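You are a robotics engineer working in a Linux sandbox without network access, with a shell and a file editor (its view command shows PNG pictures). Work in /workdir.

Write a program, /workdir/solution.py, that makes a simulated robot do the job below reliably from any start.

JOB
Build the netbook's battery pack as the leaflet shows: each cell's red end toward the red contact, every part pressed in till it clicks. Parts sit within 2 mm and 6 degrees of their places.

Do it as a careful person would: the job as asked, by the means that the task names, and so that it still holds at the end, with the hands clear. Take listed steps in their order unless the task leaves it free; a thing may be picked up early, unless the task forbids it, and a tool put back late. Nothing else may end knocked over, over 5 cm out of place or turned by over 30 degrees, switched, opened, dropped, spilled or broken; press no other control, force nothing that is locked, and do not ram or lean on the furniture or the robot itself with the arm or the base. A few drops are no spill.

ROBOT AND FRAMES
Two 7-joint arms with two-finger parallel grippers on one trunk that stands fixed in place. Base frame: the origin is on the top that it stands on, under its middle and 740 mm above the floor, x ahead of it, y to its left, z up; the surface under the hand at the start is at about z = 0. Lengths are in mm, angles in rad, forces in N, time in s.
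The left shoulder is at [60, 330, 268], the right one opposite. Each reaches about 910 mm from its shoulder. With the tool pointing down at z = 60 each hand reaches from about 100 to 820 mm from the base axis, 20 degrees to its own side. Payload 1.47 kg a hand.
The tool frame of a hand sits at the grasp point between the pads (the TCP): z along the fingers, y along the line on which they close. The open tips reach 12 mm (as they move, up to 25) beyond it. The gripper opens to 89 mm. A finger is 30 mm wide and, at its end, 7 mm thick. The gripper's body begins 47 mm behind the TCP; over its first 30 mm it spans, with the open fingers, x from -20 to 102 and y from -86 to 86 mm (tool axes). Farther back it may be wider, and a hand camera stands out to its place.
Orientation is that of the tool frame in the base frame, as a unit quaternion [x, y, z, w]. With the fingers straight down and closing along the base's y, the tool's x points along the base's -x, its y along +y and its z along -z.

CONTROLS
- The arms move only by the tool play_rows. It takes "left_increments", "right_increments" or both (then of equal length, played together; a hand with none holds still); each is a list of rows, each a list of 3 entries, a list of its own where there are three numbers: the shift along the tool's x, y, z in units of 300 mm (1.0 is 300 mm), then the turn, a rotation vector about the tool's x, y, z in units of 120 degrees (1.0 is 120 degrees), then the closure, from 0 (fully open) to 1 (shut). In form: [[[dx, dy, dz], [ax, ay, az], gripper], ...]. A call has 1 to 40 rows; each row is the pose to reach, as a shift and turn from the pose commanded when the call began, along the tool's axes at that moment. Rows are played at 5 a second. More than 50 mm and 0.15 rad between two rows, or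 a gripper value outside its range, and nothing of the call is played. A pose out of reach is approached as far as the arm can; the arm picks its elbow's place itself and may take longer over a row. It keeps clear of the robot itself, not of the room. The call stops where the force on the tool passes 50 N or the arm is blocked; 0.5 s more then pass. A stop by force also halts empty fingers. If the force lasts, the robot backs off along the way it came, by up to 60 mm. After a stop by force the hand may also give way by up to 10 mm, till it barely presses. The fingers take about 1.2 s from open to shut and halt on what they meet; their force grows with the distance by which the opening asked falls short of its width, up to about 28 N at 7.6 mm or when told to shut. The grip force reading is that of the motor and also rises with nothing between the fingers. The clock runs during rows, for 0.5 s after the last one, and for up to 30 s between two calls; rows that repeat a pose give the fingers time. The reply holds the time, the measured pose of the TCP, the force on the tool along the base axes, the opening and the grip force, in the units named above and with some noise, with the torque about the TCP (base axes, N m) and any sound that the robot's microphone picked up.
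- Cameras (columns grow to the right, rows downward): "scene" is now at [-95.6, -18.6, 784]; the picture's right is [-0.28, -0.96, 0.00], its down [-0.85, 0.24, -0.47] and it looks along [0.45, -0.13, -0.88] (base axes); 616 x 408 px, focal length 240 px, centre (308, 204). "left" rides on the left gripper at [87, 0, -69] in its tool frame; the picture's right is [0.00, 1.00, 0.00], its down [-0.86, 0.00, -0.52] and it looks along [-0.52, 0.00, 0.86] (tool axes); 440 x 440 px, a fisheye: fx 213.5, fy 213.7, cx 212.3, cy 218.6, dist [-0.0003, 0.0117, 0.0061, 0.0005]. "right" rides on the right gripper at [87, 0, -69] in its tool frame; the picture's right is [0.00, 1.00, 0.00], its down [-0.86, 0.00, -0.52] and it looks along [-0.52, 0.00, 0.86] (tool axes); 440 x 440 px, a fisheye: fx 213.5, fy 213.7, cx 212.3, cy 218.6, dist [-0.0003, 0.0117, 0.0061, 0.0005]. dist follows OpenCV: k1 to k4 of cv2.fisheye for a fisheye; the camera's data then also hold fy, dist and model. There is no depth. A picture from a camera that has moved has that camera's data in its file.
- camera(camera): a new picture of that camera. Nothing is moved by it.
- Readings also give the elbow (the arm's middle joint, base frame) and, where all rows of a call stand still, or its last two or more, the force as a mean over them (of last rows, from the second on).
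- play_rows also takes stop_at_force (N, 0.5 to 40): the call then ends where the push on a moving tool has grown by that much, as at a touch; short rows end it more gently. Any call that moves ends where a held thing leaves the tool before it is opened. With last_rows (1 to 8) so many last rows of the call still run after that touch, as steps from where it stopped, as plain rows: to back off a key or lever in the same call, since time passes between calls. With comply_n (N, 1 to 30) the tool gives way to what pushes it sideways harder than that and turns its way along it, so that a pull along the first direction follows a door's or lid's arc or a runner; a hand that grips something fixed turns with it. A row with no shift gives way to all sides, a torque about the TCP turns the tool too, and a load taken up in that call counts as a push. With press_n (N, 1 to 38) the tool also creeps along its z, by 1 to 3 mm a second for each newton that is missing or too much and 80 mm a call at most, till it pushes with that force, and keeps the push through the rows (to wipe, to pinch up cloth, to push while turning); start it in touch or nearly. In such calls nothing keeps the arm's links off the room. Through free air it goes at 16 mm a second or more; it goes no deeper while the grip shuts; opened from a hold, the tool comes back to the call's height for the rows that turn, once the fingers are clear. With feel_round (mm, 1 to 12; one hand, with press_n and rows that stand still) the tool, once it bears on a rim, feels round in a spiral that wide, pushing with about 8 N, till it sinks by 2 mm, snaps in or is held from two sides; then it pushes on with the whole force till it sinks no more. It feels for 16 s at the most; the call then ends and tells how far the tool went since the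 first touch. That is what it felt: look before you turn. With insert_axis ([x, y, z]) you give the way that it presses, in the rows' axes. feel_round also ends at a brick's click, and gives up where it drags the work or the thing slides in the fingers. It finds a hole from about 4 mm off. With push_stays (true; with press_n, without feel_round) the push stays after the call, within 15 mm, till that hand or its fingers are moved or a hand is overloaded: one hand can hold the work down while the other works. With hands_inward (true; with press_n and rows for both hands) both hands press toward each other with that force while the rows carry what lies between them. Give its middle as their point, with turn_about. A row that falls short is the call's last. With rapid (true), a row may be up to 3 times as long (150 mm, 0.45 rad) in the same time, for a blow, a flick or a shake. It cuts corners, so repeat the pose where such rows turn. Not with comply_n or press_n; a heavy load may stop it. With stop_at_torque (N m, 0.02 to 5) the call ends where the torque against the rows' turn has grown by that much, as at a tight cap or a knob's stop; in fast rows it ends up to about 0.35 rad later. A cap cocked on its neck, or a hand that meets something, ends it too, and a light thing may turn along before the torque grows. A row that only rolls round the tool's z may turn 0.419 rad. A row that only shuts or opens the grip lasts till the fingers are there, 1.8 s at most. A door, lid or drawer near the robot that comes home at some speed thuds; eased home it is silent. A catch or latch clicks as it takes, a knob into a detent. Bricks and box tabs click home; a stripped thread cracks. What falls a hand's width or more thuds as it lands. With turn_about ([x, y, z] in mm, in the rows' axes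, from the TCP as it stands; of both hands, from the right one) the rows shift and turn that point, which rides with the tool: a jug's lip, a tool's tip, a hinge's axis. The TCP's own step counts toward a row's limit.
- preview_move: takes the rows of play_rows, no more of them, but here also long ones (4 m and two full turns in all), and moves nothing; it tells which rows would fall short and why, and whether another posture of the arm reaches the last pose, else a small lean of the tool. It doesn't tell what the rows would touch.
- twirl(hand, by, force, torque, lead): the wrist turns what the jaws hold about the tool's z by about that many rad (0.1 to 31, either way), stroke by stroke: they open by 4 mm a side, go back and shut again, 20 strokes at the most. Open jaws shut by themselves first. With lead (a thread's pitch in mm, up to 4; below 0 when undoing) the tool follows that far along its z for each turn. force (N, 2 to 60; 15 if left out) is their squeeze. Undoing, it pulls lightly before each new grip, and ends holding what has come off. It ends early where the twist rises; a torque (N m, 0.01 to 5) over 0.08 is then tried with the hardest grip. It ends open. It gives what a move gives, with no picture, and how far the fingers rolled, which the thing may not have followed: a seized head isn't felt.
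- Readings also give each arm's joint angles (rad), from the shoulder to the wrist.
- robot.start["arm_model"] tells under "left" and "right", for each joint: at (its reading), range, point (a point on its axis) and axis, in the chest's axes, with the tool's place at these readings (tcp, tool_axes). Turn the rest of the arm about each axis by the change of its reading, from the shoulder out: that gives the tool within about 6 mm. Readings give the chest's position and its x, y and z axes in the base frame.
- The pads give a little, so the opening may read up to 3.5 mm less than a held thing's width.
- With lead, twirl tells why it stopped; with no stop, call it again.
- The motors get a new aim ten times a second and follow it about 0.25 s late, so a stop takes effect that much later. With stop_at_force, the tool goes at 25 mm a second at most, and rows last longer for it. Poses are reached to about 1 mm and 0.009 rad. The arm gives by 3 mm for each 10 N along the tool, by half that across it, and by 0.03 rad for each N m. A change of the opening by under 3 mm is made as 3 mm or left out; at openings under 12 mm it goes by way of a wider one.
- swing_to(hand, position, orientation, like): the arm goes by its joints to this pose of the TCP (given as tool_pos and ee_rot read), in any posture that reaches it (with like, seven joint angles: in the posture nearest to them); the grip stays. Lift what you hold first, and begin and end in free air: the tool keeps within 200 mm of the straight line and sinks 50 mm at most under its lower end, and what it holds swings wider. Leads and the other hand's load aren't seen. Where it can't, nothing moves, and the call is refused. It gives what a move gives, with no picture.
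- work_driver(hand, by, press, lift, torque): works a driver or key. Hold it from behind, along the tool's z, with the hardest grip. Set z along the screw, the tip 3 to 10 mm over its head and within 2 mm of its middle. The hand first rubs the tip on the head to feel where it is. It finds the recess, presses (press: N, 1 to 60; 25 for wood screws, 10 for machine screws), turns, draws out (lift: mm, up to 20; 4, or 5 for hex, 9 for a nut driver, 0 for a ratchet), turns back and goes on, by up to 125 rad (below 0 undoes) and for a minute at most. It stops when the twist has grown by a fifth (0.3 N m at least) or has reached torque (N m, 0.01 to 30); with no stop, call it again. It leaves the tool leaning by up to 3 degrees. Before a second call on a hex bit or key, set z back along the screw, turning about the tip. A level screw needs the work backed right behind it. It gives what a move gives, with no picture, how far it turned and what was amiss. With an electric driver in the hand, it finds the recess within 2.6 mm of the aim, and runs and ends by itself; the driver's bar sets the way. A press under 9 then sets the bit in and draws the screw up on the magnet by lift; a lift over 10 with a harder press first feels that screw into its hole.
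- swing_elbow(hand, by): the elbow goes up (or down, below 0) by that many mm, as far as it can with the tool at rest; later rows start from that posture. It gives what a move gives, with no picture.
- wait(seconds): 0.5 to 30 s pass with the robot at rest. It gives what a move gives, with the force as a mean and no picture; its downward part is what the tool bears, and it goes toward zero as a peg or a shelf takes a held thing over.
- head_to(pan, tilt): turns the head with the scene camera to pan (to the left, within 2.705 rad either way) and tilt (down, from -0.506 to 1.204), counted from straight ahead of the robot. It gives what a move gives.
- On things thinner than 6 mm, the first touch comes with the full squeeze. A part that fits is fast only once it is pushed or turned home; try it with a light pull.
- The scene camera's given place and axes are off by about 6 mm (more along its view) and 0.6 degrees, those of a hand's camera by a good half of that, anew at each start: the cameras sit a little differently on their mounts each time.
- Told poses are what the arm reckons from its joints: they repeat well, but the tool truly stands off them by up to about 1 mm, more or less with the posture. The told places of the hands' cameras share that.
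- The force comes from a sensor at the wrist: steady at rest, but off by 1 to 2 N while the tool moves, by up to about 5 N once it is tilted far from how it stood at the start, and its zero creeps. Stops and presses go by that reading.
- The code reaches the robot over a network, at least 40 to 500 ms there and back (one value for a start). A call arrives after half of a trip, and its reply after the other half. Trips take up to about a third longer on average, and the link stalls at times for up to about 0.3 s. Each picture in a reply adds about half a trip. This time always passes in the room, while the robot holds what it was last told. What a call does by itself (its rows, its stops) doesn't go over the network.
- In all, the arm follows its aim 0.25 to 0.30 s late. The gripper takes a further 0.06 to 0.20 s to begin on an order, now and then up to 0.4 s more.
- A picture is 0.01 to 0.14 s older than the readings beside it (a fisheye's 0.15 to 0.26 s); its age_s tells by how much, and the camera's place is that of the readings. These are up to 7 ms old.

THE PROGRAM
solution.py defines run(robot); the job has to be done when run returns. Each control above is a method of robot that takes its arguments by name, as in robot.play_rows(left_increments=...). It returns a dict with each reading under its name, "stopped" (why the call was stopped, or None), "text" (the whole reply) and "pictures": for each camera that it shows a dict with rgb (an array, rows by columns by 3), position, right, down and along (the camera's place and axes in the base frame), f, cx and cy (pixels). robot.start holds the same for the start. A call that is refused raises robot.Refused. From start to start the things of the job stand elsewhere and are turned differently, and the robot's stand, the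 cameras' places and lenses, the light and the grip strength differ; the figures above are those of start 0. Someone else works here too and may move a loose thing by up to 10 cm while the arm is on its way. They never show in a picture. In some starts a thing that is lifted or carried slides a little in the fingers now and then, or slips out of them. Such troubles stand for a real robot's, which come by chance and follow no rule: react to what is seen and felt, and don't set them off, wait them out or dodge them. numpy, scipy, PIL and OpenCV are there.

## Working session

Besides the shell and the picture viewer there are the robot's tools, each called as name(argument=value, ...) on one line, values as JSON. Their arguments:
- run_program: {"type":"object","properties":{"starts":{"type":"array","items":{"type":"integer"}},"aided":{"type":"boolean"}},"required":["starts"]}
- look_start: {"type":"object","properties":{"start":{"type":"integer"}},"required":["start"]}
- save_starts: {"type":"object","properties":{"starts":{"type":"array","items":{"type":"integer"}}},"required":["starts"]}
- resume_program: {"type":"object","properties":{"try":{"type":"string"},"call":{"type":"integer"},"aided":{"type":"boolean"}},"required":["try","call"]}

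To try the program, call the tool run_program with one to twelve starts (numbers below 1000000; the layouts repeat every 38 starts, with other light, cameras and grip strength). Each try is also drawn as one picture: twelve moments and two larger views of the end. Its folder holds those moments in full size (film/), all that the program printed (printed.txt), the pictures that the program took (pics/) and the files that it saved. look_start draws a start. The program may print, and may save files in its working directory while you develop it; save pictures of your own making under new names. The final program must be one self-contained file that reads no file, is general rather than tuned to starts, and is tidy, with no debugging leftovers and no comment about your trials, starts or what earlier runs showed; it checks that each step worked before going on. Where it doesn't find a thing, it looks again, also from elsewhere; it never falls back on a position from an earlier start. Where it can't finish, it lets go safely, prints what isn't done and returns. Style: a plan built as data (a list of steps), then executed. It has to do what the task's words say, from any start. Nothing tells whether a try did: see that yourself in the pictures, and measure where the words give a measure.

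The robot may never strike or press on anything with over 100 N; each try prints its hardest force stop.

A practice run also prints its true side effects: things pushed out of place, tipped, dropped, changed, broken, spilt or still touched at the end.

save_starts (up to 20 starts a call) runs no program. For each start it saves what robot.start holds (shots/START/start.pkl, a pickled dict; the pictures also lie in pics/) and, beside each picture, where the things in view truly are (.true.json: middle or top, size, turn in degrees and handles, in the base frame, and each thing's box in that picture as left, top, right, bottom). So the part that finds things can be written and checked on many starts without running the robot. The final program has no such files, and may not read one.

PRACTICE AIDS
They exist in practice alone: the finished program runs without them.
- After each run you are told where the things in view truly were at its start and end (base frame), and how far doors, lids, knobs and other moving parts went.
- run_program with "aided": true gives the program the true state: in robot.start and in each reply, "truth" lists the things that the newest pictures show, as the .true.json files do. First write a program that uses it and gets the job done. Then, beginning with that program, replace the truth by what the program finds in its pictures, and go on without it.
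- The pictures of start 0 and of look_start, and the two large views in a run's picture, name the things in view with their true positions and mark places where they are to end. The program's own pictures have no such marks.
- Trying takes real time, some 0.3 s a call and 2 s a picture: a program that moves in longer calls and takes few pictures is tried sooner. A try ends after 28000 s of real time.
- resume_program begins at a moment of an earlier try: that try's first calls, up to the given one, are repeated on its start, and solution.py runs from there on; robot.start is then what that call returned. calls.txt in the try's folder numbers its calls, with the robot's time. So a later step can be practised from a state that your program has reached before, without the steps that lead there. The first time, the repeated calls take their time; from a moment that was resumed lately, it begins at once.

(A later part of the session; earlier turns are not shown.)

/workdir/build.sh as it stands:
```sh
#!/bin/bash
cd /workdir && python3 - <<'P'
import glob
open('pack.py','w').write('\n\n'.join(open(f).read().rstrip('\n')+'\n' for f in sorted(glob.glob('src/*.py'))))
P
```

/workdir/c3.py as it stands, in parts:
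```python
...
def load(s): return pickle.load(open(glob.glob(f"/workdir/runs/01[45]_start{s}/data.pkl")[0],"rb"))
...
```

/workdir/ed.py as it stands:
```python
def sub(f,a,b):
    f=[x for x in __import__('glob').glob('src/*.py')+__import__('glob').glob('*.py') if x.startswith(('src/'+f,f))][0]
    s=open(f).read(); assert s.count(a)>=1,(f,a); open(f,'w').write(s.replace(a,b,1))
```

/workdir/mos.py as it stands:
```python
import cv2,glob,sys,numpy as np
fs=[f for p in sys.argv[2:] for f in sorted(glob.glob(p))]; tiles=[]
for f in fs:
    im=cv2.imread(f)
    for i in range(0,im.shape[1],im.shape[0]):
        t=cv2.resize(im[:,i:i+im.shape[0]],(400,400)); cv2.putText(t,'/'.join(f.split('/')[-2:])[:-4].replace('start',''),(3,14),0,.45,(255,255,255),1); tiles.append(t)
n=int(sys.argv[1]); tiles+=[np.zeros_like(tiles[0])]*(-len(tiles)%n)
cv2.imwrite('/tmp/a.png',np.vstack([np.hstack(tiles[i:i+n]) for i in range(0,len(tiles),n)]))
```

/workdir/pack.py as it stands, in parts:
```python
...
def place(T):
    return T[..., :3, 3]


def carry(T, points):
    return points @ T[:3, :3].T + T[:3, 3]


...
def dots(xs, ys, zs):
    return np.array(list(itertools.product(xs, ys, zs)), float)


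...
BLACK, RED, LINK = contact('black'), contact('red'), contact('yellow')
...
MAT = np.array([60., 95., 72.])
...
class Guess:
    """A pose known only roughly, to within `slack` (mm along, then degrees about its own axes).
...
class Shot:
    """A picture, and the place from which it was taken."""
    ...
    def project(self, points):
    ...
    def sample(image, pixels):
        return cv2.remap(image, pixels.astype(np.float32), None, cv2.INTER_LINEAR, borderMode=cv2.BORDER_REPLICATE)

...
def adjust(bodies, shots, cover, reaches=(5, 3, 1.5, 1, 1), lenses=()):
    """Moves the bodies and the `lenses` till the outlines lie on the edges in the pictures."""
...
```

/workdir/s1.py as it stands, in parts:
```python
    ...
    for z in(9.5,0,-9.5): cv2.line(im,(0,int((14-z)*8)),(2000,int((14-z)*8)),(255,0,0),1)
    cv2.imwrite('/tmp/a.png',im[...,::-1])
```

```bash
cd /workdir && python3 - <<'E'
from ed import sub
sub('30',"self.rgb = rgb * (MAT / np.median(mat, 0) if len(mat) > 1000 else 1).astype(np.float32)","self.rgb = rgb * np.float32(MAT / np.median(mat, 0) if len(mat) > 1000 else 1)")
E
./build.sh; cat > s4.py <<'E'
from vd import *
KN={k.name:k for k in(BLACK,RED,LINK)}
def data():
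    for f in sorted(glob.glob('runs/022*/strips.pkl')):
        for n,T,sh,cover in pickle.load(open(f,'rb')):
            yield f[14:16],KN[n],T,[Shot(p,t,Guess(m,()),c) for p,t,m,c in sh],cover
if __name__=='__main__':
  rows=[]
  for s,kind,T,sh,cover in data():
    body={k:v for k,v in kind.shape.items() if k!='grey'}; o=[]; ims=[]
    g0=Guess(T,(2,2,2,5,5,5),kind.shape,kind.blind); adjust([g0],sh,cover,(2,1,1),[x.wobble for x in sh]); T=g0.pose
    for x in sh:
        eye=carry(inv(T),place(x.camera)); up=np.sign(eye[1])
        g=Guess(T,(2,.01,2,.01,.01,.01),body); m=Guess(T,(2,.01,2,.01,.01,.01),{'grey':kind.shape['grey']},kind.blind); adjust([g,m],[x],cover,(1.5,1,1))
        e=carry(inv(g.pose),place(m.pose)); o.append(f'{e[2]:5.2f}({np.degrees(np.arctan2(eye[2],abs(eye[1]))):3.0f},{norm(eye):3.0f})')
        P=np.stack(np.meshgrid(np.arange(-25,25,.25),2.1*up,np.arange(-14,14,.25),indexing='ij'),-1)[:,0]
        ims.append(x.sample(x.rgb,x.project(carry(T,P))).transpose(1,0,2)[::-1])
    print(s,kind.name[:3],f'{np.degrees(np.arccos(abs(T[2,1]))):2.0f}',*o,flush=True)
    rows.append(np.hstack((ims+[ims[0]*0]*6)[:6]))
  pickle.dump(rows,open('/tmp/rows.pkl','wb'))
E
export OMP_NUM_THREADS=1 OPENBLAS_NUM_THREADS=1; python3 s4.py
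```

```text
40 yel  1  0.08(  7,135)  0.01(  9,134)  0.51(  0,110)  0.52(  0,110)  0.52(  0,110)  0.43(  1,135)
40 yel  1 -0.11( 32,134) -0.15( -9,135) -0.26( -0,110) -0.17(  5,109) -0.39( -1,110) -0.37(  1,134)
40 red  2 -0.36( 24,135) -0.08(-25,135) -0.26(  2,111) -0.28(  2,110) -0.26(  2,110) -0.23(  3,135)
40 bla  2 -0.23( -7,136) -0.21( 12,136)  0.03(  4,111)  0.01(  4,111) -0.18( -1,112)  0.02(  2,136)
41 yel  2 -0.03(-17,135) -0.22( 28,135) -0.37(  3,110) -0.25(  2,110) -0.41(  1,109) -0.17(  1,135)
41 yel  2 -0.20( 22,134) -0.40(-32,135)  0.15(  0,110) -0.04( -0, 80) -0.05(  1, 95)  0.24(  1,135)
41 red  2 -0.42( 23,160) -0.06( -6,135) -0.24( -0,109) -0.31(  2,110) -0.35(  3,110) -0.19(  2,134)
41 bla  1  0.02( 26,135)  0.33(-13,135)  0.08( -1,110)  0.24( -1, 95)  0.13( -4,111)  0.07( -1,135)
42 yel  3 -0.16(  9,135) -0.31( 13,134)  0.05(  1,110) -0.05(  2, 96) -0.11(  3,110)  0.02(  2,135)
42 yel  1 -0.22( 28,135) -0.06(-23,160)  0.14(  0,110) -0.15( -0, 80) -0.14(  2, 95)  0.37( -0,135)
42 red  3 -0.29(  9,161) -0.46( 18,160) -0.12(  3,110) -0.12(  3,110) -0.30(  0, 96) -0.16(  4,135)
42 bla  2  0.08(  6,136)  0.07(-19,161)  0.06( -5,111)  0.17( -3,111)  0.26( -4,111)  0.03( -3,136)
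43 yel  2 -0.21( 28,135) -0.18(-23,136) -0.07(  1,110) -0.02(  2,111) -0.08(  1,110) -0.17(  1,136)
43 yel  1 -0.35( 20,135) -0.11(-25,134) -0.35(  2,109) -0.25(  2,110) -0.35(  2,110) -0.12(  2,134)
43 red  0  0.01(  8,160)  0.06(  9,135)  0.13(  0,110)  0.25(  0, 95)  0.21( -1,110)  0.18(  0,135)
43 bla  2 -0.35( 30,136) -0.01( -5,161) -0.42(  0,111) -0.26(  1, 81) -0.33(  3, 80) -0.37(  1,135)
44 yel  1  0.06( 12,135)  0.26(-36,135)  0.27( -1,110)  0.25( -1,110)  0.22( -1,110)  0.21( -1,134)
44 yel  3 -0.14(-28,135) -0.21( 18,135) -0.13(  4, 95) -0.10(  9,110) -0.32(  0,110) -0.19(  3,135)
44 red  2 -0.05( 20,160)  0.31(-27,135)  0.05( -0,110)  0.08(  0,110)  0.08( -2,111)  0.16( -1,135)
44 bla  3  0.28(-34,135) -0.05( 12,161)  0.45( -1,111)  0.29( -8,111)  0.38( -2,111)  0.50( -1,135)
46 yel  1  0.17( 30,135)  0.24(-25,135)  0.10(  1,110)  0.23( -3,110)  0.12(  2, 80)  0.07(  1,135)
46 yel 29  0.61(-39,132) -0.12(  5,133) -0.09( -1, 96)  0.00(  2, 95)  0.14( -0, 95) -0.10( -0,135)
46 red  3 -0.29( 20,135) -0.27( 19,135) -0.16(  2, 96) -0.25(  2,110) -0.26(  2,110) -0.12(  2,135)
46 bla  2  0.28( -4,136) -0.13( 19,161)  0.47( -3,110)  0.41( -3,110)  0.50( -3,110)  0.08( -2,135)
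49 yel  0  0.24( 24,134)  0.37(-16,135)  0.22( -2,110)  0.32( -1,111)  0.09( -2,110)  0.19(  0,136)
49 yel  0 -0.22(  1,134) -0.17( -9,134) -0.25(  0,110) -0.25(  0,110) -0.28(  1,110) -0.23(  0,134)
49 red  2 -0.38( 21,135) -0.30(  3,135) -0.06(  2,110) -0.28(  5,111) -0.21(  4,110) -0.01(  2,135)
49 bla  3 -0.08(-28,135) -0.22( 14,136) -0.04( -5,111)  0.22( -2, 95)  0.31( -5, 96) -0.15( -4,136)
51 yel  6 -0.05(  1,134) -0.13( 12,134) -0.12(  6,110) -0.10(  6,110) -0.13(  9,110) -0.07(  6,135)
51 yel 31  0.48(-40,133) -0.22(  0,134) -0.05(  3, 79) -0.04(  6, 80)  0.03( -0, 95) -0.07(  1,135)
51 red 19 -0.14( 27,135) -0.09( -8,135) -0.30(  1, 96) -0.20( -3,111) -0.23( -1, 97) -0.21(  1,137)
51 bla  0 -0.05( 11,136)  0.13(  6,135)  0.25( -2,111)  0.22( -2,111)  0.19(  1,111)  0.05( -0,136)
57 yel  1  0.04( 14,135)  0.06( 19,135)  0.26( -1, 94)  0.23( -1, 95)  0.30( -1,111)  0.20( -0,135)
57 yel  1  0.37(-12,134)  0.12( 30,159)  0.13( -2,110)  0.17( -1,110)  0.14( -1, 95)  0.15( -0,134)
57 red 24  0.02(-37,132) -0.22( 23,134) -0.29(  2, 82) -0.43(  0,111) -0.42(  0, 97) -0.49(  3,136)
57 bla  3 -0.33( 33,135) -0.10(-19,135) -0.12(  3,111) -0.31(  3,111) -0.15(  3,111) -0.44(  2,136)
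```

```bash
cd /workdir && cat > s5.py <<'E'
from s4 import *
D=[]
for s,kind,T,sh,cover in data():
    g0=Guess(T,(2,2,2,5,5,5),kind.shape,kind.blind); adjust([g0],sh,cover,(2,1,1),[x.wobble for x in sh])
    for x in sh: x.maps={}; x.tones=None
    D.append((s,kind.name,g0.pose,sh,cover))
pickle.dump(D,open('/tmp/D.pkl','wb'))
E
cat > s6.py <<'E'
from vd import *
import sys
D=pickle.load(open('/tmp/D.pkl','rb')); rows=[]
for i in map(int,sys.argv[1:]):
    s,name,T,sh,cover=D[i]; tiles=[]
    for x in sh[2:]:
        eye=carry(inv(T),place(x.camera)); up=np.sign(eye[1])
        zs=np.arange(-14,14,.1); P=np.stack(np.meshgrid(np.arange(-25,25,1/6),2.1*up,zs,indexing='ij'),-1)[:,0]
        im=x.sample(np.float32(x.picture['rgb']),x.project(carry(T,P))); prof=im[120:180].mean(0)
        t=np.zeros((400,300,3),np.uint8); t[:140]=cv2.resize(im.transpose(1,0,2),(300,140))
        for z in(-9.5,-4.5,4.5,9.5): cv2.line(t,(int((z+14)*10),140),(int((z+14)*10),400),(70,70,70),1)
        for c in range(3): cv2.polylines(t,[np.int32(np.c_[np.arange(280),399-prof[:,c]]*16)],False,[255*(k==c)+80*(c==2 and k<2) for k in range(3)],1,cv2.LINE_AA,4)
        p=x.project(place(T)); d=x.project(carry(T,Z))-p
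        cv2.putText(t,f'{i} at{np.int32(p-220)} z{np.round(d,1)}',(2,155),0,.45,(255,255,255),1); tiles.append(t)
    rows.append(np.hstack(tiles))
cv2.imwrite('/tmp/a.png',np.vstack(rows)[...,::-1])
E
export OMP_NUM_THREADS=1 OPENBLAS_NUM_THREADS=1; python3 s5.py; python3 s6.py 5 9 27
```

```text
(no output)
```

View /tmp/a.png

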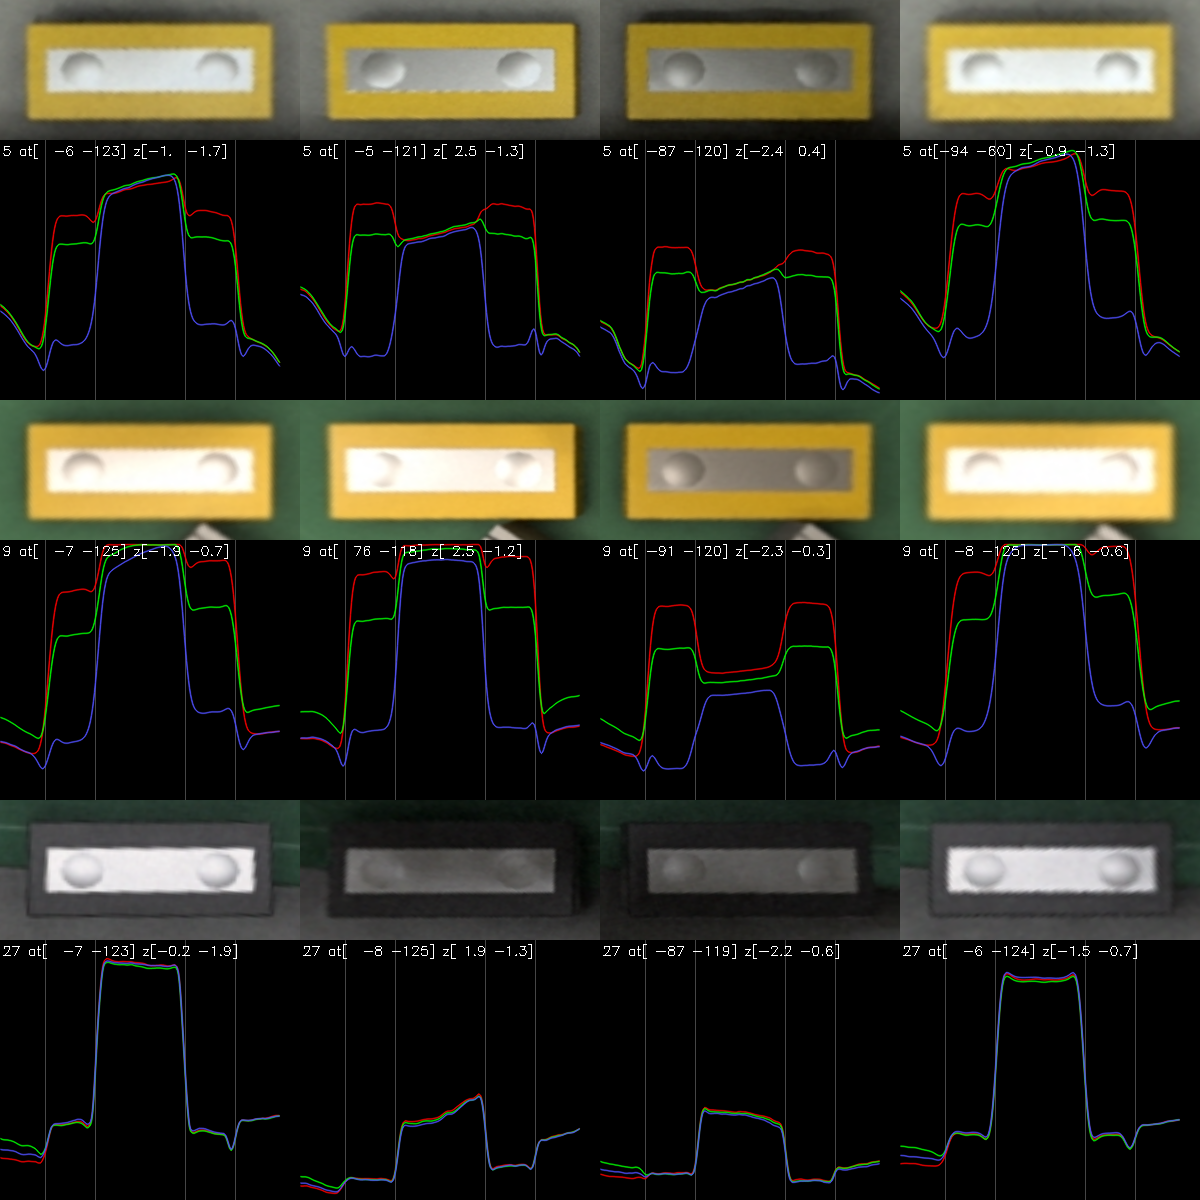

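```bash
cd /workdir && cat > s7.py <<'E'
from vd import *
from scipy.ndimage import gaussian_filter1d
D=pickle.load(open('/tmp/D.pkl','rb'))
def edge(zs,prof,at,w=1.1):
    g=gaussian_filter1d(prof,2,order=1,axis=0)*20; g=norm(g.reshape(len(zs),-1),axis=1)*(abs(zs-at)<w)
    p=np.maximum(g-0.6*g.max(),0); return p@zs/p.sum(),g.max()
def meas(x,T,mode):
    eye=carry(inv(T),place(x.camera)); up=np.sign(eye[1]); zs=np.arange(-14,14,.05)
    def prof(xs,y):
        P=np.stack(np.meshgrid(xs,y*up,zs,indexing='ij'),-1)[:,0]; im=x.sample(np.float32(x.picture['rgb']),x.project(carry(T,P))).mean(0)
        return im@[.299,.587,.114] if mode=='Y' else im
    b=prof(np.arange(-18,18.1,.25),2.0); m=prof(np.r_[-16.5:-14:.25,-6:6:.25,14:16.5:.25],2.2)
    e=[edge(zs,b,-9.5),edge(zs,b,9.5),edge(zs,m,-4.5),edge(zs,m,4.5)]; z,c=np.array(e).T
    return (z[2]+z[3]-z[0]-z[1])/2,z[1]-z[0],z[3]-z[2],c
if __name__=='__main__':
  for i,(s,name,T,sh,cover) in enumerate(D):
    R=[meas(x,T,'Y') for x in sh[2:]]; o=np.array([r[0] for r in R])
    print(i,s,name[:3],f'{np.degrees(np.arccos(abs(T[2,1]))):2.0f}',' '.join(f'{r[0]:5.2f}({r[3].min():2.0f})' for r in R),f'| W{np.median([r[1] for r in R]):.1f} w{np.median([r[2] for r in R]):.1f}',np.int32(place(T)[:2]),np.round(np.median(o)*T[:2,2],2))
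E
python3 s7.py
```

```text
0 40 yel  1  0.32(58)  0.32(59)  0.34(57)  0.30(33) | W18.9 w8.7 [358 136] [ 0.3  -0.11]
1 40 yel  1 -0.30( 7) -0.13(12) -0.38(17) -0.25(54) | W19.0 w8.4 [417 247] [-0.1  -0.25]
2 40 red  2 -0.01(17) -0.17(21) -0.01(17) -0.10(20) | W19.1 w8.7 [325 293] [-0.05 -0.02]
3 40 bla  2 -0.18(31) -0.18(32) -0.19(14) -0.18(21) | W18.2 w8.9 [415 147] [-0.06 -0.17]
4 41 yel  2 -0.22(26) -0.23(60)  0.02(21) -0.15(41) | W19.0 w8.5 [238 115] [-0.08 -0.16]
5 41 yel  2 -0.22(55) -0.25(16) -0.40(14) -0.32(48) | W18.9 w8.5 [352 301] [0.01 0.28]
6 41 red  2 -0.33(21) -0.23(23) -0.05(11) -0.18(22) | W18.7 w8.7 [298 240] [-0.18  0.09]
7 41 bla  1  0.15(27)  0.20(14) -0.04(21) -0.03(15) | W18.7 w8.8 [247  57] [ 0.01 -0.06]
8 42 yel  3 -0.23(71)  0.13(11) -0.20( 7) -0.24(51) | W19.0 w8.7 [469 173] [-0.14  0.16]
9 42 yel  1 -0.17(62) -0.22(82) -0.26(26) -0.18(44) | W19.0 w8.6 [377 234] [-0.12  0.15]
10 42 red  3 -0.14(18) -0.22(18) -0.10(17) -0.23(17) | W19.0 w8.8 [303 245] [-0.17 -0.03]
11 42 bla  2  0.23(24)  0.24(30)  0.25(23)  0.26(19) | W18.1 w8.9 [461 106] [ 0.06 -0.23]
12 43 yel  2 -0.21(104) -0.27(10) -0.21(102) -0.24(82) | W18.9 w8.5 [338 130] [-0.22  0.05]
13 43 yel  1 -0.33(15) -0.28(20) -0.19(26) -0.23(50) | W18.9 w8.4 [353 312] [-0.23  0.11]
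14 43 red  0  0.38(27)  0.25(21)  0.31(20)  0.28(22) | W18.9 w8.6 [299 294] [0.3  0.03]
15 43 bla  2 -0.21(37) -0.31(11) -0.45(14) -0.22(25) | W18.5 w8.6 [388 150] [0.01 0.26]
16 44 yel  1  0.28(41)  0.29(37)  0.19(28)  0.24(45) | W18.9 w8.3 [361 204] [ 0.12 -0.23]
17 44 yel  3 -0.23(47) -0.21(58) -0.45( 8) -0.22(42) | W19.0 w8.4 [404 301] [-0.07 -0.21]
18 44 red  2  0.37(14)  0.22(22)  0.32(14)  0.27(21) | W18.8 w8.6 [357 288] [ 0.27 -0.12]
19 44 bla  3  0.32(18)  0.29( 8)  0.28(13)  0.39(11) | W18.5 w8.8 [384 155] [0.09 0.29]
20 46 yel  1  0.24(49)  0.22( 6)  0.42(22)  0.26(42) | W19.1 w8.5 [388 101] [0.06 0.24]
21 46 yel 29  0.42(11)  0.61(16)  0.42( 4)  0.22( 5) | W19.4 w8.8 [496 230] [0.32 0.22]
22 46 red  3 -0.11(28) -0.17(16) -0.05( 8) -0.18(20) | W18.7 w8.9 [431 272] [-0.12  0.07]
23 46 bla  2  0.36(11)  0.40(10)  0.64(11)  0.20( 8) | W18.2 w9.0 [322  56] [ 0.34 -0.17]
24 49 yel  0  0.29( 5)  0.28(15)  0.15(24)  0.13(17) | W19.0 w8.4 [361 308] [0.11 0.18]
25 49 yel  0 -0.25(76) -0.25(73) -0.22(63) -0.35(69) | W18.8 w8.5 [465 168] [-0.13 -0.22]
26 49 red  2 -0.17(39) -0.25(28) -0.14(25) -0.20(33) | W18.4 w8.6 [353 356] [-0.15  0.1 ]
27 49 bla  3 -0.10(41)  0.21( 9)  0.27(10) -0.16(25) | W18.9 w8.7 [488  49] [0.05 0.  ]
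28 51 yel  6 -0.12(70) -0.13(80) -0.21(28) -0.12(73) | W18.9 w8.5 [471   5] [-0.12 -0.04]
29 51 yel 31  0.33(14)  0.02( 9)  0.32( 8)  0.24( 5) | W19.2 w8.8 [497 170] [0.22 0.12]
30 51 red 19 -0.12(14) -0.12(25) -0.42( 7) -0.11( 6) | W19.2 w8.8 [441 248] [-0.11 -0.05]
31 51 bla  0  0.26(23)  0.25(26)  0.43( 2)  0.29(20) | W18.1 w8.8 [363  18] [0.26 0.09]
32 57 yel  1  0.27(64)  0.28(64)  0.21(20)  0.24(65) | W18.8 w8.4 [486 276] [ 0.11 -0.23]
33 57 yel  1  0.22(49)  0.25(29)  0.32(20)  0.28(64) | W19.0 w8.4 [458 184] [0.17 0.2 ]
34 57 red 24 -0.21(24) -0.26(10) -0.18(37) -0.10(21) | W19.2 w8.7 [496 363] [-0.1  -0.17]
35 57 bla  3 -0.22(34) -0.49( 3) -0.23(32) -0.22(24) | W18.1 w8.7 [383  94] [-0.21  0.08]
```

```bash
cd /workdir && cat > s8.py <<'E'
from vd import *
import sys
D=pickle.load(open('/tmp/D.pkl','rb'))
def middle(x,T,xs,y,half,k,wid):
    steps=np.arange(-wid,wid+.01,.05); sl=[]
    for s in(1,-1):
        P=dots(xs,[y],s*(half+steps)).reshape(len(xs),-1,3); rgb=x.sample(np.float32(x.picture['rgb']),x.project(carry(T,P))).mean(0)
        luma=rgb@[.299,.587,.114]; sl.append(np.gradient(luma[:,None]+k*(rgb-luma[:,None]),.05,axis=0)*np.hanning(len(steps))[:,None]**.5)
    c=sum(np.correlate(a,b,'same') for a,b in zip(sl[0].T,sl[1].T))*.05/3
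    p=np.maximum(c-.7*c.max(),0)+1e-9
    return p@steps/p.sum()/2,np.sqrt(max(c.max(),1e-3))
def meas(x,T,k,wid):
    up=np.sign(carry(inv(T),place(x.camera))[1])
    a,ca=middle(x,T,np.arange(-18,18.1,.5),2*up,9.3,k,wid); b,cb=middle(x,T,np.r_[-16.5:-14:.5,-6:6:.5,14.5:17:.5],2.2*up,4.35,k,wid)
    return b-a,ca,cb
if __name__=='__main__':
 for k,wid in((0,1.5),(.3,1.5),(.5,1.5),(1,1.5),(.3,1.2),(.3,2),(.15,1.5)):
  A=[]
  for i,(s,name,T,sh,cover) in enumerate(D):
    R=np.array([meas(x,T,k,wid) for x in sh[2:]]); w=1/(.05**2+(1/R[:,1])**2+(1/R[:,2])**2); m=w@R[:,0]/w.sum(); A+=list(R[:,0]*np.sign(m))
    if (k,wid)==(.15,1.5): print(i,s,name[:3],f'{np.degrees(np.arccos(abs(T[2,1]))):2.0f}',' '.join(f'{r[0]:5.2f}({r[1]:2.0f},{r[2]:3.0f})' for r in R),f'{m:5.2f}')
  A=np.array(A); print(k,wid,A.mean().round(3),A.std().round(3),np.sort(A)[:6])
E
python3 s8.py
```

```text
0 1.5 0.19 0.145 [-0.37 -0.13 -0.08 -0.04 -0.03 -0.03]
0.3 1.5 0.177 0.119 [-0.37 -0.1  -0.07 -0.05 -0.03 -0.02]
0.5 1.5 0.177 0.106 [-0.36 -0.06 -0.02 -0.    0.    0.  ]
1 1.5 0.176 0.095 [-0.34 -0.02 -0.01  0.01  0.03  0.03]
0.3 1.2 0.156 0.112 [-0.37 -0.09 -0.07 -0.05 -0.03 -0.03]
0.3 2 0.196 0.131 [-0.38 -0.11 -0.05 -0.05 -0.03 -0.02]
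0 40 yel  1  0.24(77, 58)  0.25(78, 58)  0.26(79, 56)  0.20(75, 40)  0.24
1 40 yel  1 -0.29(78,  7) -0.09(66, 11) -0.32(99, 18) -0.18(86, 50) -0.21
2 40 red  2 -0.06(21, 64) -0.15(24, 60) -0.06(21, 65) -0.08(29, 88) -0.09
3 40 bla  2 -0.15(25,135) -0.16(27,140) -0.05(12,124) -0.13(20,119) -0.13
4 41 yel  2 -0.19(79, 24) -0.18(94, 49)  0.03(81, 18) -0.11(69, 40) -0.12
5 41 yel  2 -0.19(75, 50) -0.03(83, 16)  0.08(78,  6) -0.24(71, 49) -0.17
6 41 red  2 -0.24(21, 63) -0.19(23, 78) -0.11(13, 46) -0.15(25, 87) -0.18
7 41 bla  1  0.29(20,132)  0.15(11, 52)  0.31(16,125)  0.26(12,117)  0.27
8 42 yel  3 -0.18(77, 59)  0.08(51,  7) -0.16(70,  6) -0.18(69, 51) -0.16
9 42 yel  1 -0.13(83, 56) -0.20(103, 62) -0.22(77, 23) -0.12(78, 45) -0.16
10 42 red  3 -0.11(30, 95) -0.17(26, 84) -0.06(18, 27) -0.15(29, 86) -0.13
11 42 bla  2  0.23(19,128)  0.22(23,129)  0.23(19,127)  0.24(17,116)  0.23
12 43 yel  2 -0.19(86, 89) -0.46(69, 13) -0.19(84, 87) -0.19(79, 71) -0.22
13 43 yel  1  0.12(71, 11) -0.24(64, 22) -0.19(72, 20) -0.19(72, 50) -0.17
14 43 red  0  0.31(26, 94)  0.22(20, 48)  0.27(17, 40)  0.23(26,100)  0.26
15 43 bla  2 -0.15(28,150) -0.17(10, 88) -0.08( 9,115) -0.16(19,133) -0.15
16 44 yel  1  0.22(72, 43)  0.23(65, 39)  0.16(57, 21)  0.18(63, 44)  0.20
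17 44 yel  3 -0.19(84, 45) -0.18(86, 47) -0.42(82, 10) -0.16(68, 41) -0.19
18 44 red  2  0.27(18, 51)  0.17(23, 61)  0.24(16, 34)  0.20(24, 95)  0.22
19 44 bla  3  0.07(16,119) -0.37( 3, 58)  0.02(12,107) -0.03(10,111)  0.02
20 46 yel  1  0.18(72, 47)  0.17(57,  6)  0.38(75, 18)  0.16(66, 42)  0.21
21 46 yel 29  0.57(68, 10)  0.53(64, 12)  0.24(41,  6)  0.13(35,  8)  0.43
22 46 red  3 -0.09(27, 94) -0.12(17, 52) -0.07(11, 52) -0.10(22, 80) -0.10
23 46 bla  2  0.03(14,116)  0.01(13,111)  0.06( 9, 98) -0.01(10, 93)  0.02
24 49 yel  0  0.62(68,  7)  0.27(68, 13)  0.14(73, 19)  0.10(64, 19)  0.19
25 49 yel  0 -0.19(82, 67) -0.19(78, 65) -0.22(83, 53) -0.22(76, 59) -0.21
26 49 red  2 -0.14(35,122) -0.22(26, 93) -0.14(23, 85) -0.16(31,111) -0.17
27 49 bla  3  0.33(23,146)  0.67( 4, 66)  0.34( 9, 61)  0.40(13,127)  0.37
28 51 yel  6 -0.10(61, 68) -0.11(70, 76) -0.17(65, 30) -0.09(64, 71) -0.12
29 51 yel 31  0.01(71, 10)  0.02(77, 12)  0.29(41,  8)  0.24(30,  7)  0.10
30 51 red 19 -0.10(14, 39) -0.10(25, 86) -0.03( 4, 30) -0.05( 7, 30) -0.09
31 51 bla  0  0.25(20,134)  0.25(23,151)  0.44( 4, 56)  0.26(18,116)  0.26
32 57 yel  1  0.23(76, 59)  0.24(75, 60)  0.22(73, 17)  0.20(68, 57)  0.22
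33 57 yel  1  0.21(88, 44)  0.21(72, 24)  0.31(83, 16)  0.23(71, 59)  0.23
34 57 red 24 -0.17(21, 52)  0.03(14, 50) -0.11(29, 66) -0.05(22, 65) -0.09
35 57 bla  3 -0.21(29,145) -0.30( 5, 84) -0.21(29,141) -0.19(23,123) -0.20
0.15 1.5 0.18 0.13 [-0.37 -0.12 -0.08 -0.08 -0.03 -0.03]
```

```bash
cd /workdir && sed -i 's/399-prof\[:,c\]\]/399-prof[:,c]*GAIN]/; s/^D=pickle/GAIN=2.5\nD=pickle/; s/prof=im\[120:180\].mean(0)/prof=im[60:240].mean(0).clip(0,98)/' s6.py && python3 s6.py 19 23 3
```

```text
(no output)
```

View /tmp/a.png

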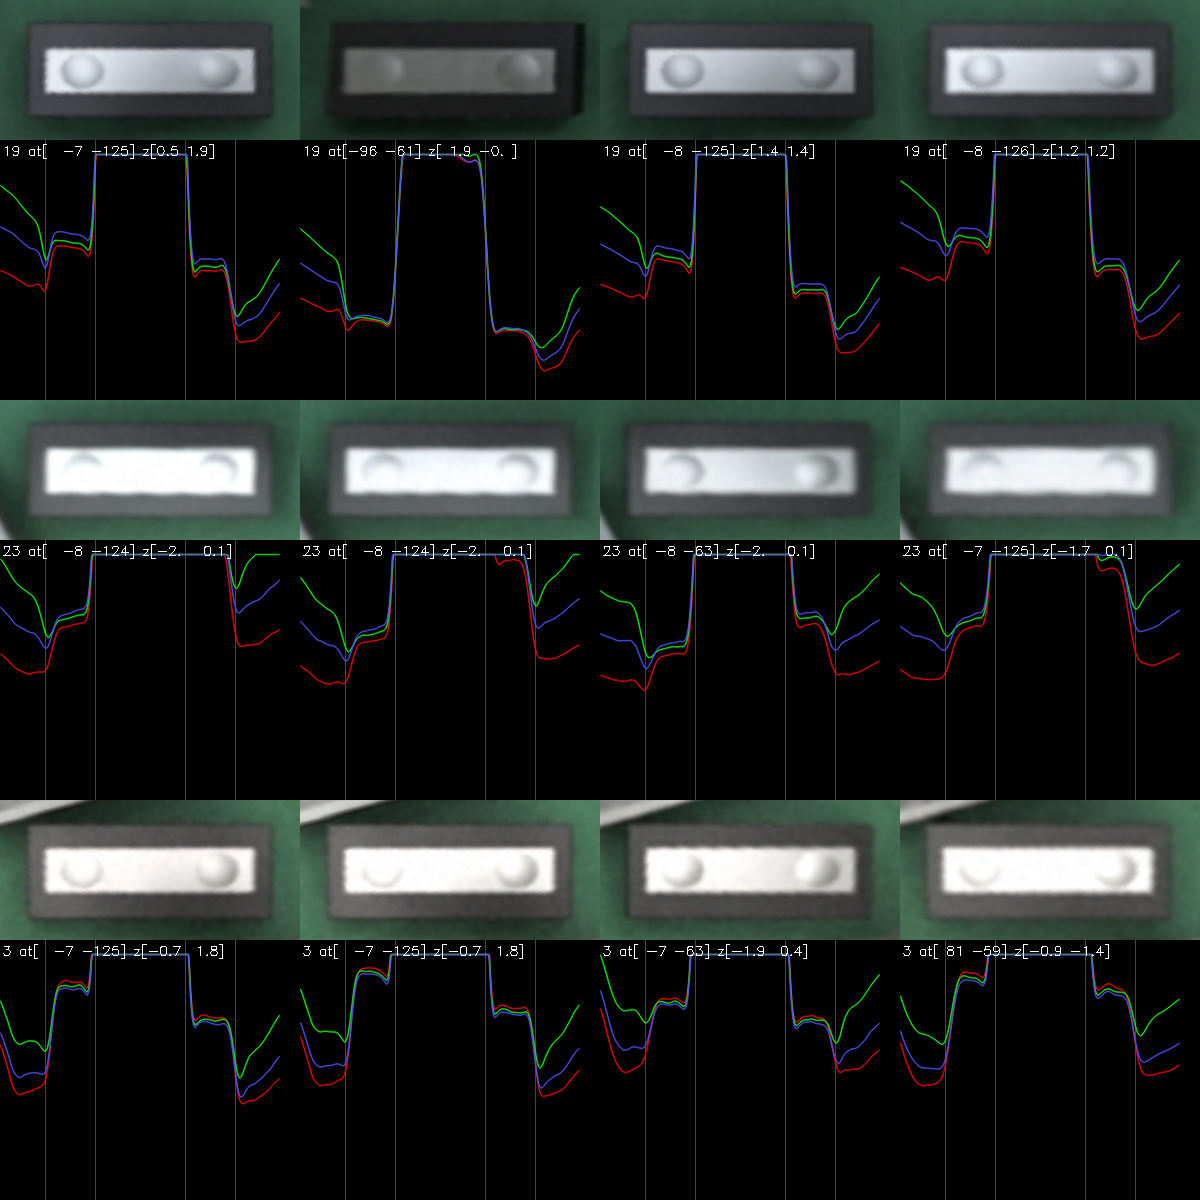

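```bash
cd /workdir && cat > s9.py <<'E'
from vd import *
from scipy.ndimage import gaussian_filter1d
import s7
D=s7.D
lab=[np.sign(np.median([s7.meas(x,T,'Y')[0] for x in sh[2:]])) for s,n,T,sh,c in D]
steps=np.arange(-2,2.01,.05); PR=[]
for (s,name,T,sh,cover),l in zip(D,lab):
    for j,x in enumerate(sh):
        eye=carry(inv(T),place(x.camera)); up=np.sign(eye[1])
        if abs(eye[2])>0.17*abs(eye[1]): continue
        f=lambda xs,y,h:[x.sample(np.float32(x.picture['rgb']),x.project(carry(T,dots(xs,[y*up],q*l*(h+steps)).reshape(len(xs),-1,3)))).mean(0) for q in(1,-1)]
        PR.append((name,s,j,np.array(f(np.arange(-18,18.1,.5),2,9.3)),np.array(f(np.r_[-16.5:-14:.5,-6:6:.5,14.5:17:.5],2.2,4.35))))
Yv=np.array([.299,.587,.114])
def mid(p,ch,thr):
    g=-gaussian_filter1d(p@ch,2,order=1,axis=1)*20*(abs(steps)<1.2); k=np.maximum(g-thr*g.max(1,keepdims=True),0)+1e-9
    z=k@steps/k.sum(1); return (z[0]-z[1])/2,g.max(1).min()
R,G,B=np.eye(3)
if __name__=='__main__':
 for nb,cb in(('Y',Yv),('R',R),('R-.3G',R-.3*G),('R-.6G',R-.6*G),('RB',(R+B)/2)):
  for ns,cs in(('Y',Yv),('B',B),('BG',(B+G)/2)):
   for thr in(.3,.6,.85):
    o=''
    for col in('bla','red','yel'):
        A=np.array([(mid(s,cs,thr)[0]-mid(b,cb,thr)[0]) for n,_,_,b,s in PR if n[:3]==col]); o+=f' | {col} {A.mean():.2f} sd{A.std():.2f} min{A.min():5.2f}'
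    print(f'{nb:6}{ns:3}{thr:4}',o)
E
python3 s9.py
```

```text
Y     Y   0.3  | bla 0.17 sd0.16 min-0.30 | red 0.19 sd0.12 min-0.08 | yel 0.13 sd0.28 min-1.04
Y     Y   0.6  | bla 0.18 sd0.15 min-0.30 | red 0.18 sd0.12 min-0.05 | yel 0.13 sd0.30 min-1.05
Y     Y  0.85  | bla 0.18 sd0.16 min-0.32 | red 0.18 sd0.13 min-0.03 | yel 0.12 sd0.32 min-1.05
Y     B   0.3  | bla 0.17 sd0.16 min-0.30 | red 0.19 sd0.12 min-0.09 | yel 0.23 sd0.05 min 0.11
Y     B   0.6  | bla 0.18 sd0.15 min-0.30 | red 0.18 sd0.12 min-0.05 | yel 0.24 sd0.05 min 0.11
Y     B  0.85  | bla 0.18 sd0.15 min-0.32 | red 0.18 sd0.13 min-0.03 | yel 0.24 sd0.07 min 0.05
Y     BG  0.3  | bla 0.17 sd0.16 min-0.30 | red 0.19 sd0.12 min-0.09 | yel 0.22 sd0.06 min-0.04
Y     BG  0.6  | bla 0.18 sd0.15 min-0.30 | red 0.18 sd0.12 min-0.06 | yel 0.23 sd0.08 min 0.01
Y     BG 0.85  | bla 0.18 sd0.15 min-0.32 | red 0.18 sd0.13 min-0.03 | yel 0.22 sd0.11 min-0.14
R     Y   0.3  | bla 0.19 sd0.13 min-0.20 | red 0.19 sd0.06 min 0.08 | yel 0.13 sd0.28 min-1.03
R     Y   0.6  | bla 0.19 sd0.13 min-0.18 | red 0.20 sd0.07 min 0.03 | yel 0.13 sd0.30 min-1.04
R     Y  0.85  | bla 0.19 sd0.13 min-0.17 | red 0.20 sd0.08 min-0.01 | yel 0.12 sd0.32 min-1.04
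R     B   0.3  | bla 0.19 sd0.13 min-0.20 | red 0.19 sd0.06 min 0.08 | yel 0.23 sd0.05 min 0.11
R     B   0.6  | bla 0.19 sd0.13 min-0.18 | red 0.20 sd0.07 min 0.04 | yel 0.23 sd0.05 min 0.11
R     B  0.85  | bla 0.19 sd0.13 min-0.17 | red 0.20 sd0.08 min-0.01 | yel 0.24 sd0.07 min 0.05
R     BG  0.3  | bla 0.19 sd0.13 min-0.20 | red 0.19 sd0.06 min 0.08 | yel 0.22 sd0.06 min-0.03
R     BG  0.6  | bla 0.19 sd0.13 min-0.18 | red 0.20 sd0.07 min 0.04 | yel 0.22 sd0.08 min 0.02
R     BG 0.85  | bla 0.19 sd0.13 min-0.17 | red 0.20 sd0.08 min-0.00 | yel 0.22 sd0.11 min-0.15
R-.3G Y   0.3  | bla 0.20 sd0.12 min-0.11 | red 0.19 sd0.05 min 0.10 | yel 0.13 sd0.28 min-1.03
R-.3G Y   0.6  | bla 0.20 sd0.12 min-0.14 | red 0.20 sd0.06 min 0.03 | yel 0.13 sd0.30 min-1.04
R-.3G Y  0.85  | bla 0.20 sd0.13 min-0.14 | red 0.20 sd0.07 min-0.00 | yel 0.12 sd0.32 min-1.04
R-.3G B   0.3  | bla 0.20 sd0.12 min-0.11 | red 0.19 sd0.05 min 0.10 | yel 0.23 sd0.05 min 0.11
R-.3G B   0.6  | bla 0.20 sd0.12 min-0.14 | red 0.20 sd0.06 min 0.04 | yel 0.23 sd0.05 min 0.11
R-.3G B  0.85  | bla 0.20 sd0.13 min-0.13 | red 0.20 sd0.07 min-0.00 | yel 0.24 sd0.07 min 0.05
R-.3G BG  0.3  | bla 0.20 sd0.12 min-0.11 | red 0.19 sd0.05 min 0.10 | yel 0.22 sd0.06 min-0.03
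R-.3G BG  0.6  | bla 0.20 sd0.12 min-0.14 | red 0.20 sd0.06 min 0.04 | yel 0.22 sd0.08 min 0.02
R-.3G BG 0.85  | bla 0.20 sd0.13 min-0.14 | red 0.20 sd0.07 min-0.00 | yel 0.22 sd0.11 min-0.15
R-.6G Y   0.3  | bla 0.23 sd0.09 min 0.05 | red 0.19 sd0.04 min 0.10 | yel 0.12 sd0.28 min-1.03
R-.6G Y   0.6  | bla 0.22 sd0.11 min-0.02 | red 0.20 sd0.05 min 0.04 | yel 0.12 sd0.30 min-1.03
R-.6G Y  0.85  | bla 0.21 sd0.13 min-0.10 | red 0.20 sd0.06 min 0.00 | yel 0.12 sd0.32 min-1.04
R-.6G B   0.3  | bla 0.23 sd0.09 min 0.05 | red 0.19 sd0.04 min 0.10 | yel 0.22 sd0.05 min 0.11
R-.6G B   0.6  | bla 0.22 sd0.11 min-0.02 | red 0.20 sd0.05 min 0.04 | yel 0.23 sd0.05 min 0.11
R-.6G B  0.85  | bla 0.21 sd0.13 min-0.10 | red 0.20 sd0.06 min 0.00 | yel 0.24 sd0.07 min 0.05
R-.6G BG  0.3  | bla 0.23 sd0.09 min 0.05 | red 0.19 sd0.04 min 0.10 | yel 0.21 sd0.06 min-0.03
R-.6G BG  0.6  | bla 0.22 sd0.11 min-0.02 | red 0.20 sd0.05 min 0.04 | yel 0.22 sd0.08 min 0.03
R-.6G BG 0.85  | bla 0.21 sd0.13 min-0.10 | red 0.20 sd0.06 min 0.00 | yel 0.22 sd0.11 min-0.15
RB    Y   0.3  | bla 0.18 sd0.14 min-0.21 | red 0.19 sd0.08 min-0.01 | yel 0.14 sd0.28 min-1.04
RB    Y   0.6  | bla 0.19 sd0.14 min-0.20 | red 0.19 sd0.09 min 0.02 | yel 0.13 sd0.30 min-1.04
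RB    Y  0.85  | bla 0.19 sd0.14 min-0.20 | red 0.19 sd0.10 min-0.01 | yel 0.12 sd0.32 min-1.05
RB    B   0.3  | bla 0.18 sd0.14 min-0.21 | red 0.19 sd0.08 min-0.02 | yel 0.23 sd0.05 min 0.11
RB    B   0.6  | bla 0.19 sd0.14 min-0.20 | red 0.19 sd0.09 min 0.01 | yel 0.24 sd0.05 min 0.11
RB    B  0.85  | bla 0.19 sd0.14 min-0.20 | red 0.19 sd0.10 min-0.01 | yel 0.24 sd0.07 min 0.05
RB    BG  0.3  | bla 0.18 sd0.14 min-0.21 | red 0.19 sd0.08 min-0.02 | yel 0.23 sd0.06 min-0.04
RB    BG  0.6  | bla 0.19 sd0.14 min-0.20 | red 0.19 sd0.09 min 0.01 | yel 0.23 sd0.08 min 0.01
RB    BG 0.85  | bla 0.19 sd0.14 min-0.20 | red 0.19 sd0.10 min-0.01 | yel 0.22 sd0.11 min-0.15
```

```bash
cd /workdir && cat > s10.py <<'E'
from s9 import *
def mid(p,ch,thr,wid,pol):
    g=-gaussian_filter1d(p@ch,2,order=1,axis=1)*20*(abs(steps)<wid)
    if pol: g=g*np.sign(g.sum())
    k=np.maximum(g-thr*g.max(1,keepdims=True),0)+1e-9
    z=k@steps/k.sum(1); return (z[0]-z[1])/2,g.max(1).min()
for a in(.6,.7,.8):
  for wid in(1.2,1.8):
   for thr in(.1,.3):
    o=''
    for col in('bla','red','yel'):
        A=np.array([(mid(s,B,thr,wid,1)[0]-mid(b,R-a*G,thr,wid,1)[0]) for n,_,_,b,s in PR if n[:3]==col]); o+=f' | {col} {A.mean():.2f} sd{A.std():.2f} min{A.min():5.2f}'
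    print(a,wid,thr,o)
for n,st,j,b,s in PR:
    if n[:3]=='bla': m,c=mid(b,R-.7*G,.3,1.8,1); print(f'{st}.{j}:{mid(s,B,.3,1.8,1)[0]-m:.2f}({c:.0f})',end=' ')
E
python3 s10.py
```

```text
0.6 1.2 0.1  | bla 0.21 sd0.09 min 0.06 | red 0.18 sd0.04 min 0.10 | yel 0.20 sd0.05 min 0.09
0.6 1.2 0.3  | bla 0.23 sd0.09 min 0.05 | red 0.19 sd0.04 min 0.10 | yel 0.22 sd0.05 min 0.11
0.6 1.8 0.1  | bla 0.23 sd0.07 min 0.01 | red 0.20 sd0.05 min 0.07 | yel 0.23 sd0.05 min 0.09
0.6 1.8 0.3  | bla 0.23 sd0.08 min 0.01 | red 0.20 sd0.05 min 0.06 | yel 0.24 sd0.05 min 0.11
0.7 1.2 0.1  | bla 0.21 sd0.09 min 0.12 | red 0.18 sd0.04 min 0.10 | yel 0.20 sd0.05 min 0.08
0.7 1.2 0.3  | bla 0.23 sd0.09 min 0.12 | red 0.19 sd0.04 min 0.10 | yel 0.22 sd0.05 min 0.10
0.7 1.8 0.1  | bla 0.24 sd0.09 min 0.15 | red 0.20 sd0.04 min 0.07 | yel 0.23 sd0.05 min 0.09
0.7 1.8 0.3  | bla 0.25 sd0.08 min 0.14 | red 0.21 sd0.05 min 0.06 | yel 0.24 sd0.05 min 0.11
0.8 1.2 0.1  | bla 0.20 sd0.10 min 0.10 | red 0.17 sd0.04 min 0.10 | yel 0.19 sd0.05 min 0.08
0.8 1.2 0.3  | bla 0.22 sd0.09 min 0.12 | red 0.19 sd0.04 min 0.10 | yel 0.21 sd0.05 min 0.10
0.8 1.8 0.1  | bla 0.24 sd0.10 min 0.13 | red 0.20 sd0.04 min 0.07 | yel 0.23 sd0.05 min 0.09
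0.8 1.8 0.3  | bla 0.24 sd0.09 min 0.15 | red 0.21 sd0.04 min 0.06 | yel 0.23 sd0.05 min 0.10
40.0:0.22(11) 40.2:0.20(17) 40.3:0.19(19) 40.4:0.15(14) 40.5:0.22(15) 41.2:0.28(17) 41.3:0.33(7) 41.4:0.24(14) 41.5:0.22(14) 42.0:0.22(6) 42.2:0.21(18) 42.3:0.21(23) 42.4:0.23(19) 42.5:0.23(18) 43.1:0.36(9) 43.2:0.19(17) 43.3:0.16(10) 43.4:0.14(11) 43.5:0.24(14) 44.2:0.21(14) 44.3:0.18(7) 44.4:0.16(11) 44.5:0.22(11) 46.0:0.23(6) 46.2:0.29(13) 46.3:0.25(13) 46.4:0.19(12) 46.5:0.20(11) 49.2:0.34(9) 49.3:0.62(2) 49.4:0.32(1) 49.5:0.44(6) 51.1:0.26(7) 51.2:0.28(16) 51.3:0.29(18) 51.4:0.25(6) 51.5:0.30(14) 57.2:0.23(20) 57.3:0.16(11) 57.4:0.22(20) 57.5:0.18(15) 
```

```bash
cd /workdir
grep -h "left the" runs/020*/log.txt | cut -c1-250 | head -3; grep -v "rows\|swing" runs/020_start1/log.txt | sed -n 14,32p | cut -c1-200; python3 mos.py 3 "runs/020_start1/ov005*" "runs/020_start1/ov006[0-6]*"
```

```text
#115 218s    swing r [259.0, -34.0, 155.0] q[1.0, -0.3, -0.0, 2.6, -0.0, 0.9, 0.1] dq0.04 w0.0 stopped (right hand): the held thing left the tool; the commanded pose is now the measured one
#191 336s    rows l n6 d[-22.3, 0.0, -39.1] a[-0.0, 0.0, 0.0] feel None -> [414.5, 144.4, 85.8] F[0.3, 0.0, -0.4] w27.6 stopped in row 6 (left hand): the held thing left the tool; 
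#64 127s    swing l [359.0, -274.0, 146.0] q[1.2, 0.5, 0.0, 1.8, -1.2, 0.5, 0.1] dq0.61 w0.0 stopped (left hand): the held thing left the tool; the commanded pose is now the measured one
#48 90s   find red contact 0.77 [454.7, 377.1, 14.5] x[0.76, 0.65, -0.0] z[0.65, -0.76, 0.0] err[-0.3, 0.1, -0.5] true yaw49.0 tilt90 7s
#48 90s   find black contact 0.42 [482.2, 209.0, 14.6] x[-0.22, 0.98, 0.0] z[0.98, 0.22, -0.0] err[0.2, -0.0, -0.4] true yaw8.0 tilt90 6s
#48 90s   find protection board 0.28 [323.7, 250.0, 24.3] x[-0.01, -1.0, -0.0] z[-0.03, -0.0, 1.0] err[-1.3, 0.0, -0.7] true yaw-90.0 tilt0 11s
#48 90s ===== protection board cpu 58
#48 90s pick 
#48 90s locate left 
#54 128s   find protection board 0.23 [326.0, 251.3, 21.5] x[0.0, -1.0, 0.0] z[0.0, -0.0, -1.0] err[1.0, 1.3, -3.5] true yaw-90.0 tilt0 1s
#58 135s   pick sup [0.4, 0.01, 0.0] moved [-0.1, -0.0, -0.0, -0.0, 0.0, 0.1] err[1.0, 1.3, -3.5] true yaw-90.0 tilt0 lens[0.0, 0.0, 0.0, -0.0, 0.0, -0.0] lens[-0.0, -0.0, -0.0, 0.0, -0.0, 0.0]
#58 135s SETBACK pick the protection board has been moved
#58 135s back_off 
#58 135s ===== protection board cpu 66
#58 135s pick 
#58 135s locate left 
#65 147s   find protection board 0.31 [323.9, 251.1, 24.5] x[-0.01, -1.0, -0.01] z[-0.02, -0.01, 1.0] err[-1.1, 1.1, -0.5] true yaw-90.0 tilt0 2s
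#69 154s   pick sup [0.59, 0.15, 0.02] moved [-0.0, 0.0, -0.0, -0.0, 0.2, 0.1] err[-1.0, 1.1, -0.5] true yaw-90.0 tilt0 lens[0.0, 0.0, 0.0, -0.0, -0.0, 0.0] lens[-0.1, 0.0, -0.0, -0.0, -0.0, -0.0]
#69 154s SETBACK pick the protection board has been moved
#69 154s back_off 
#69 154s ===== protection board cpu 70
#69 154s pick 
```

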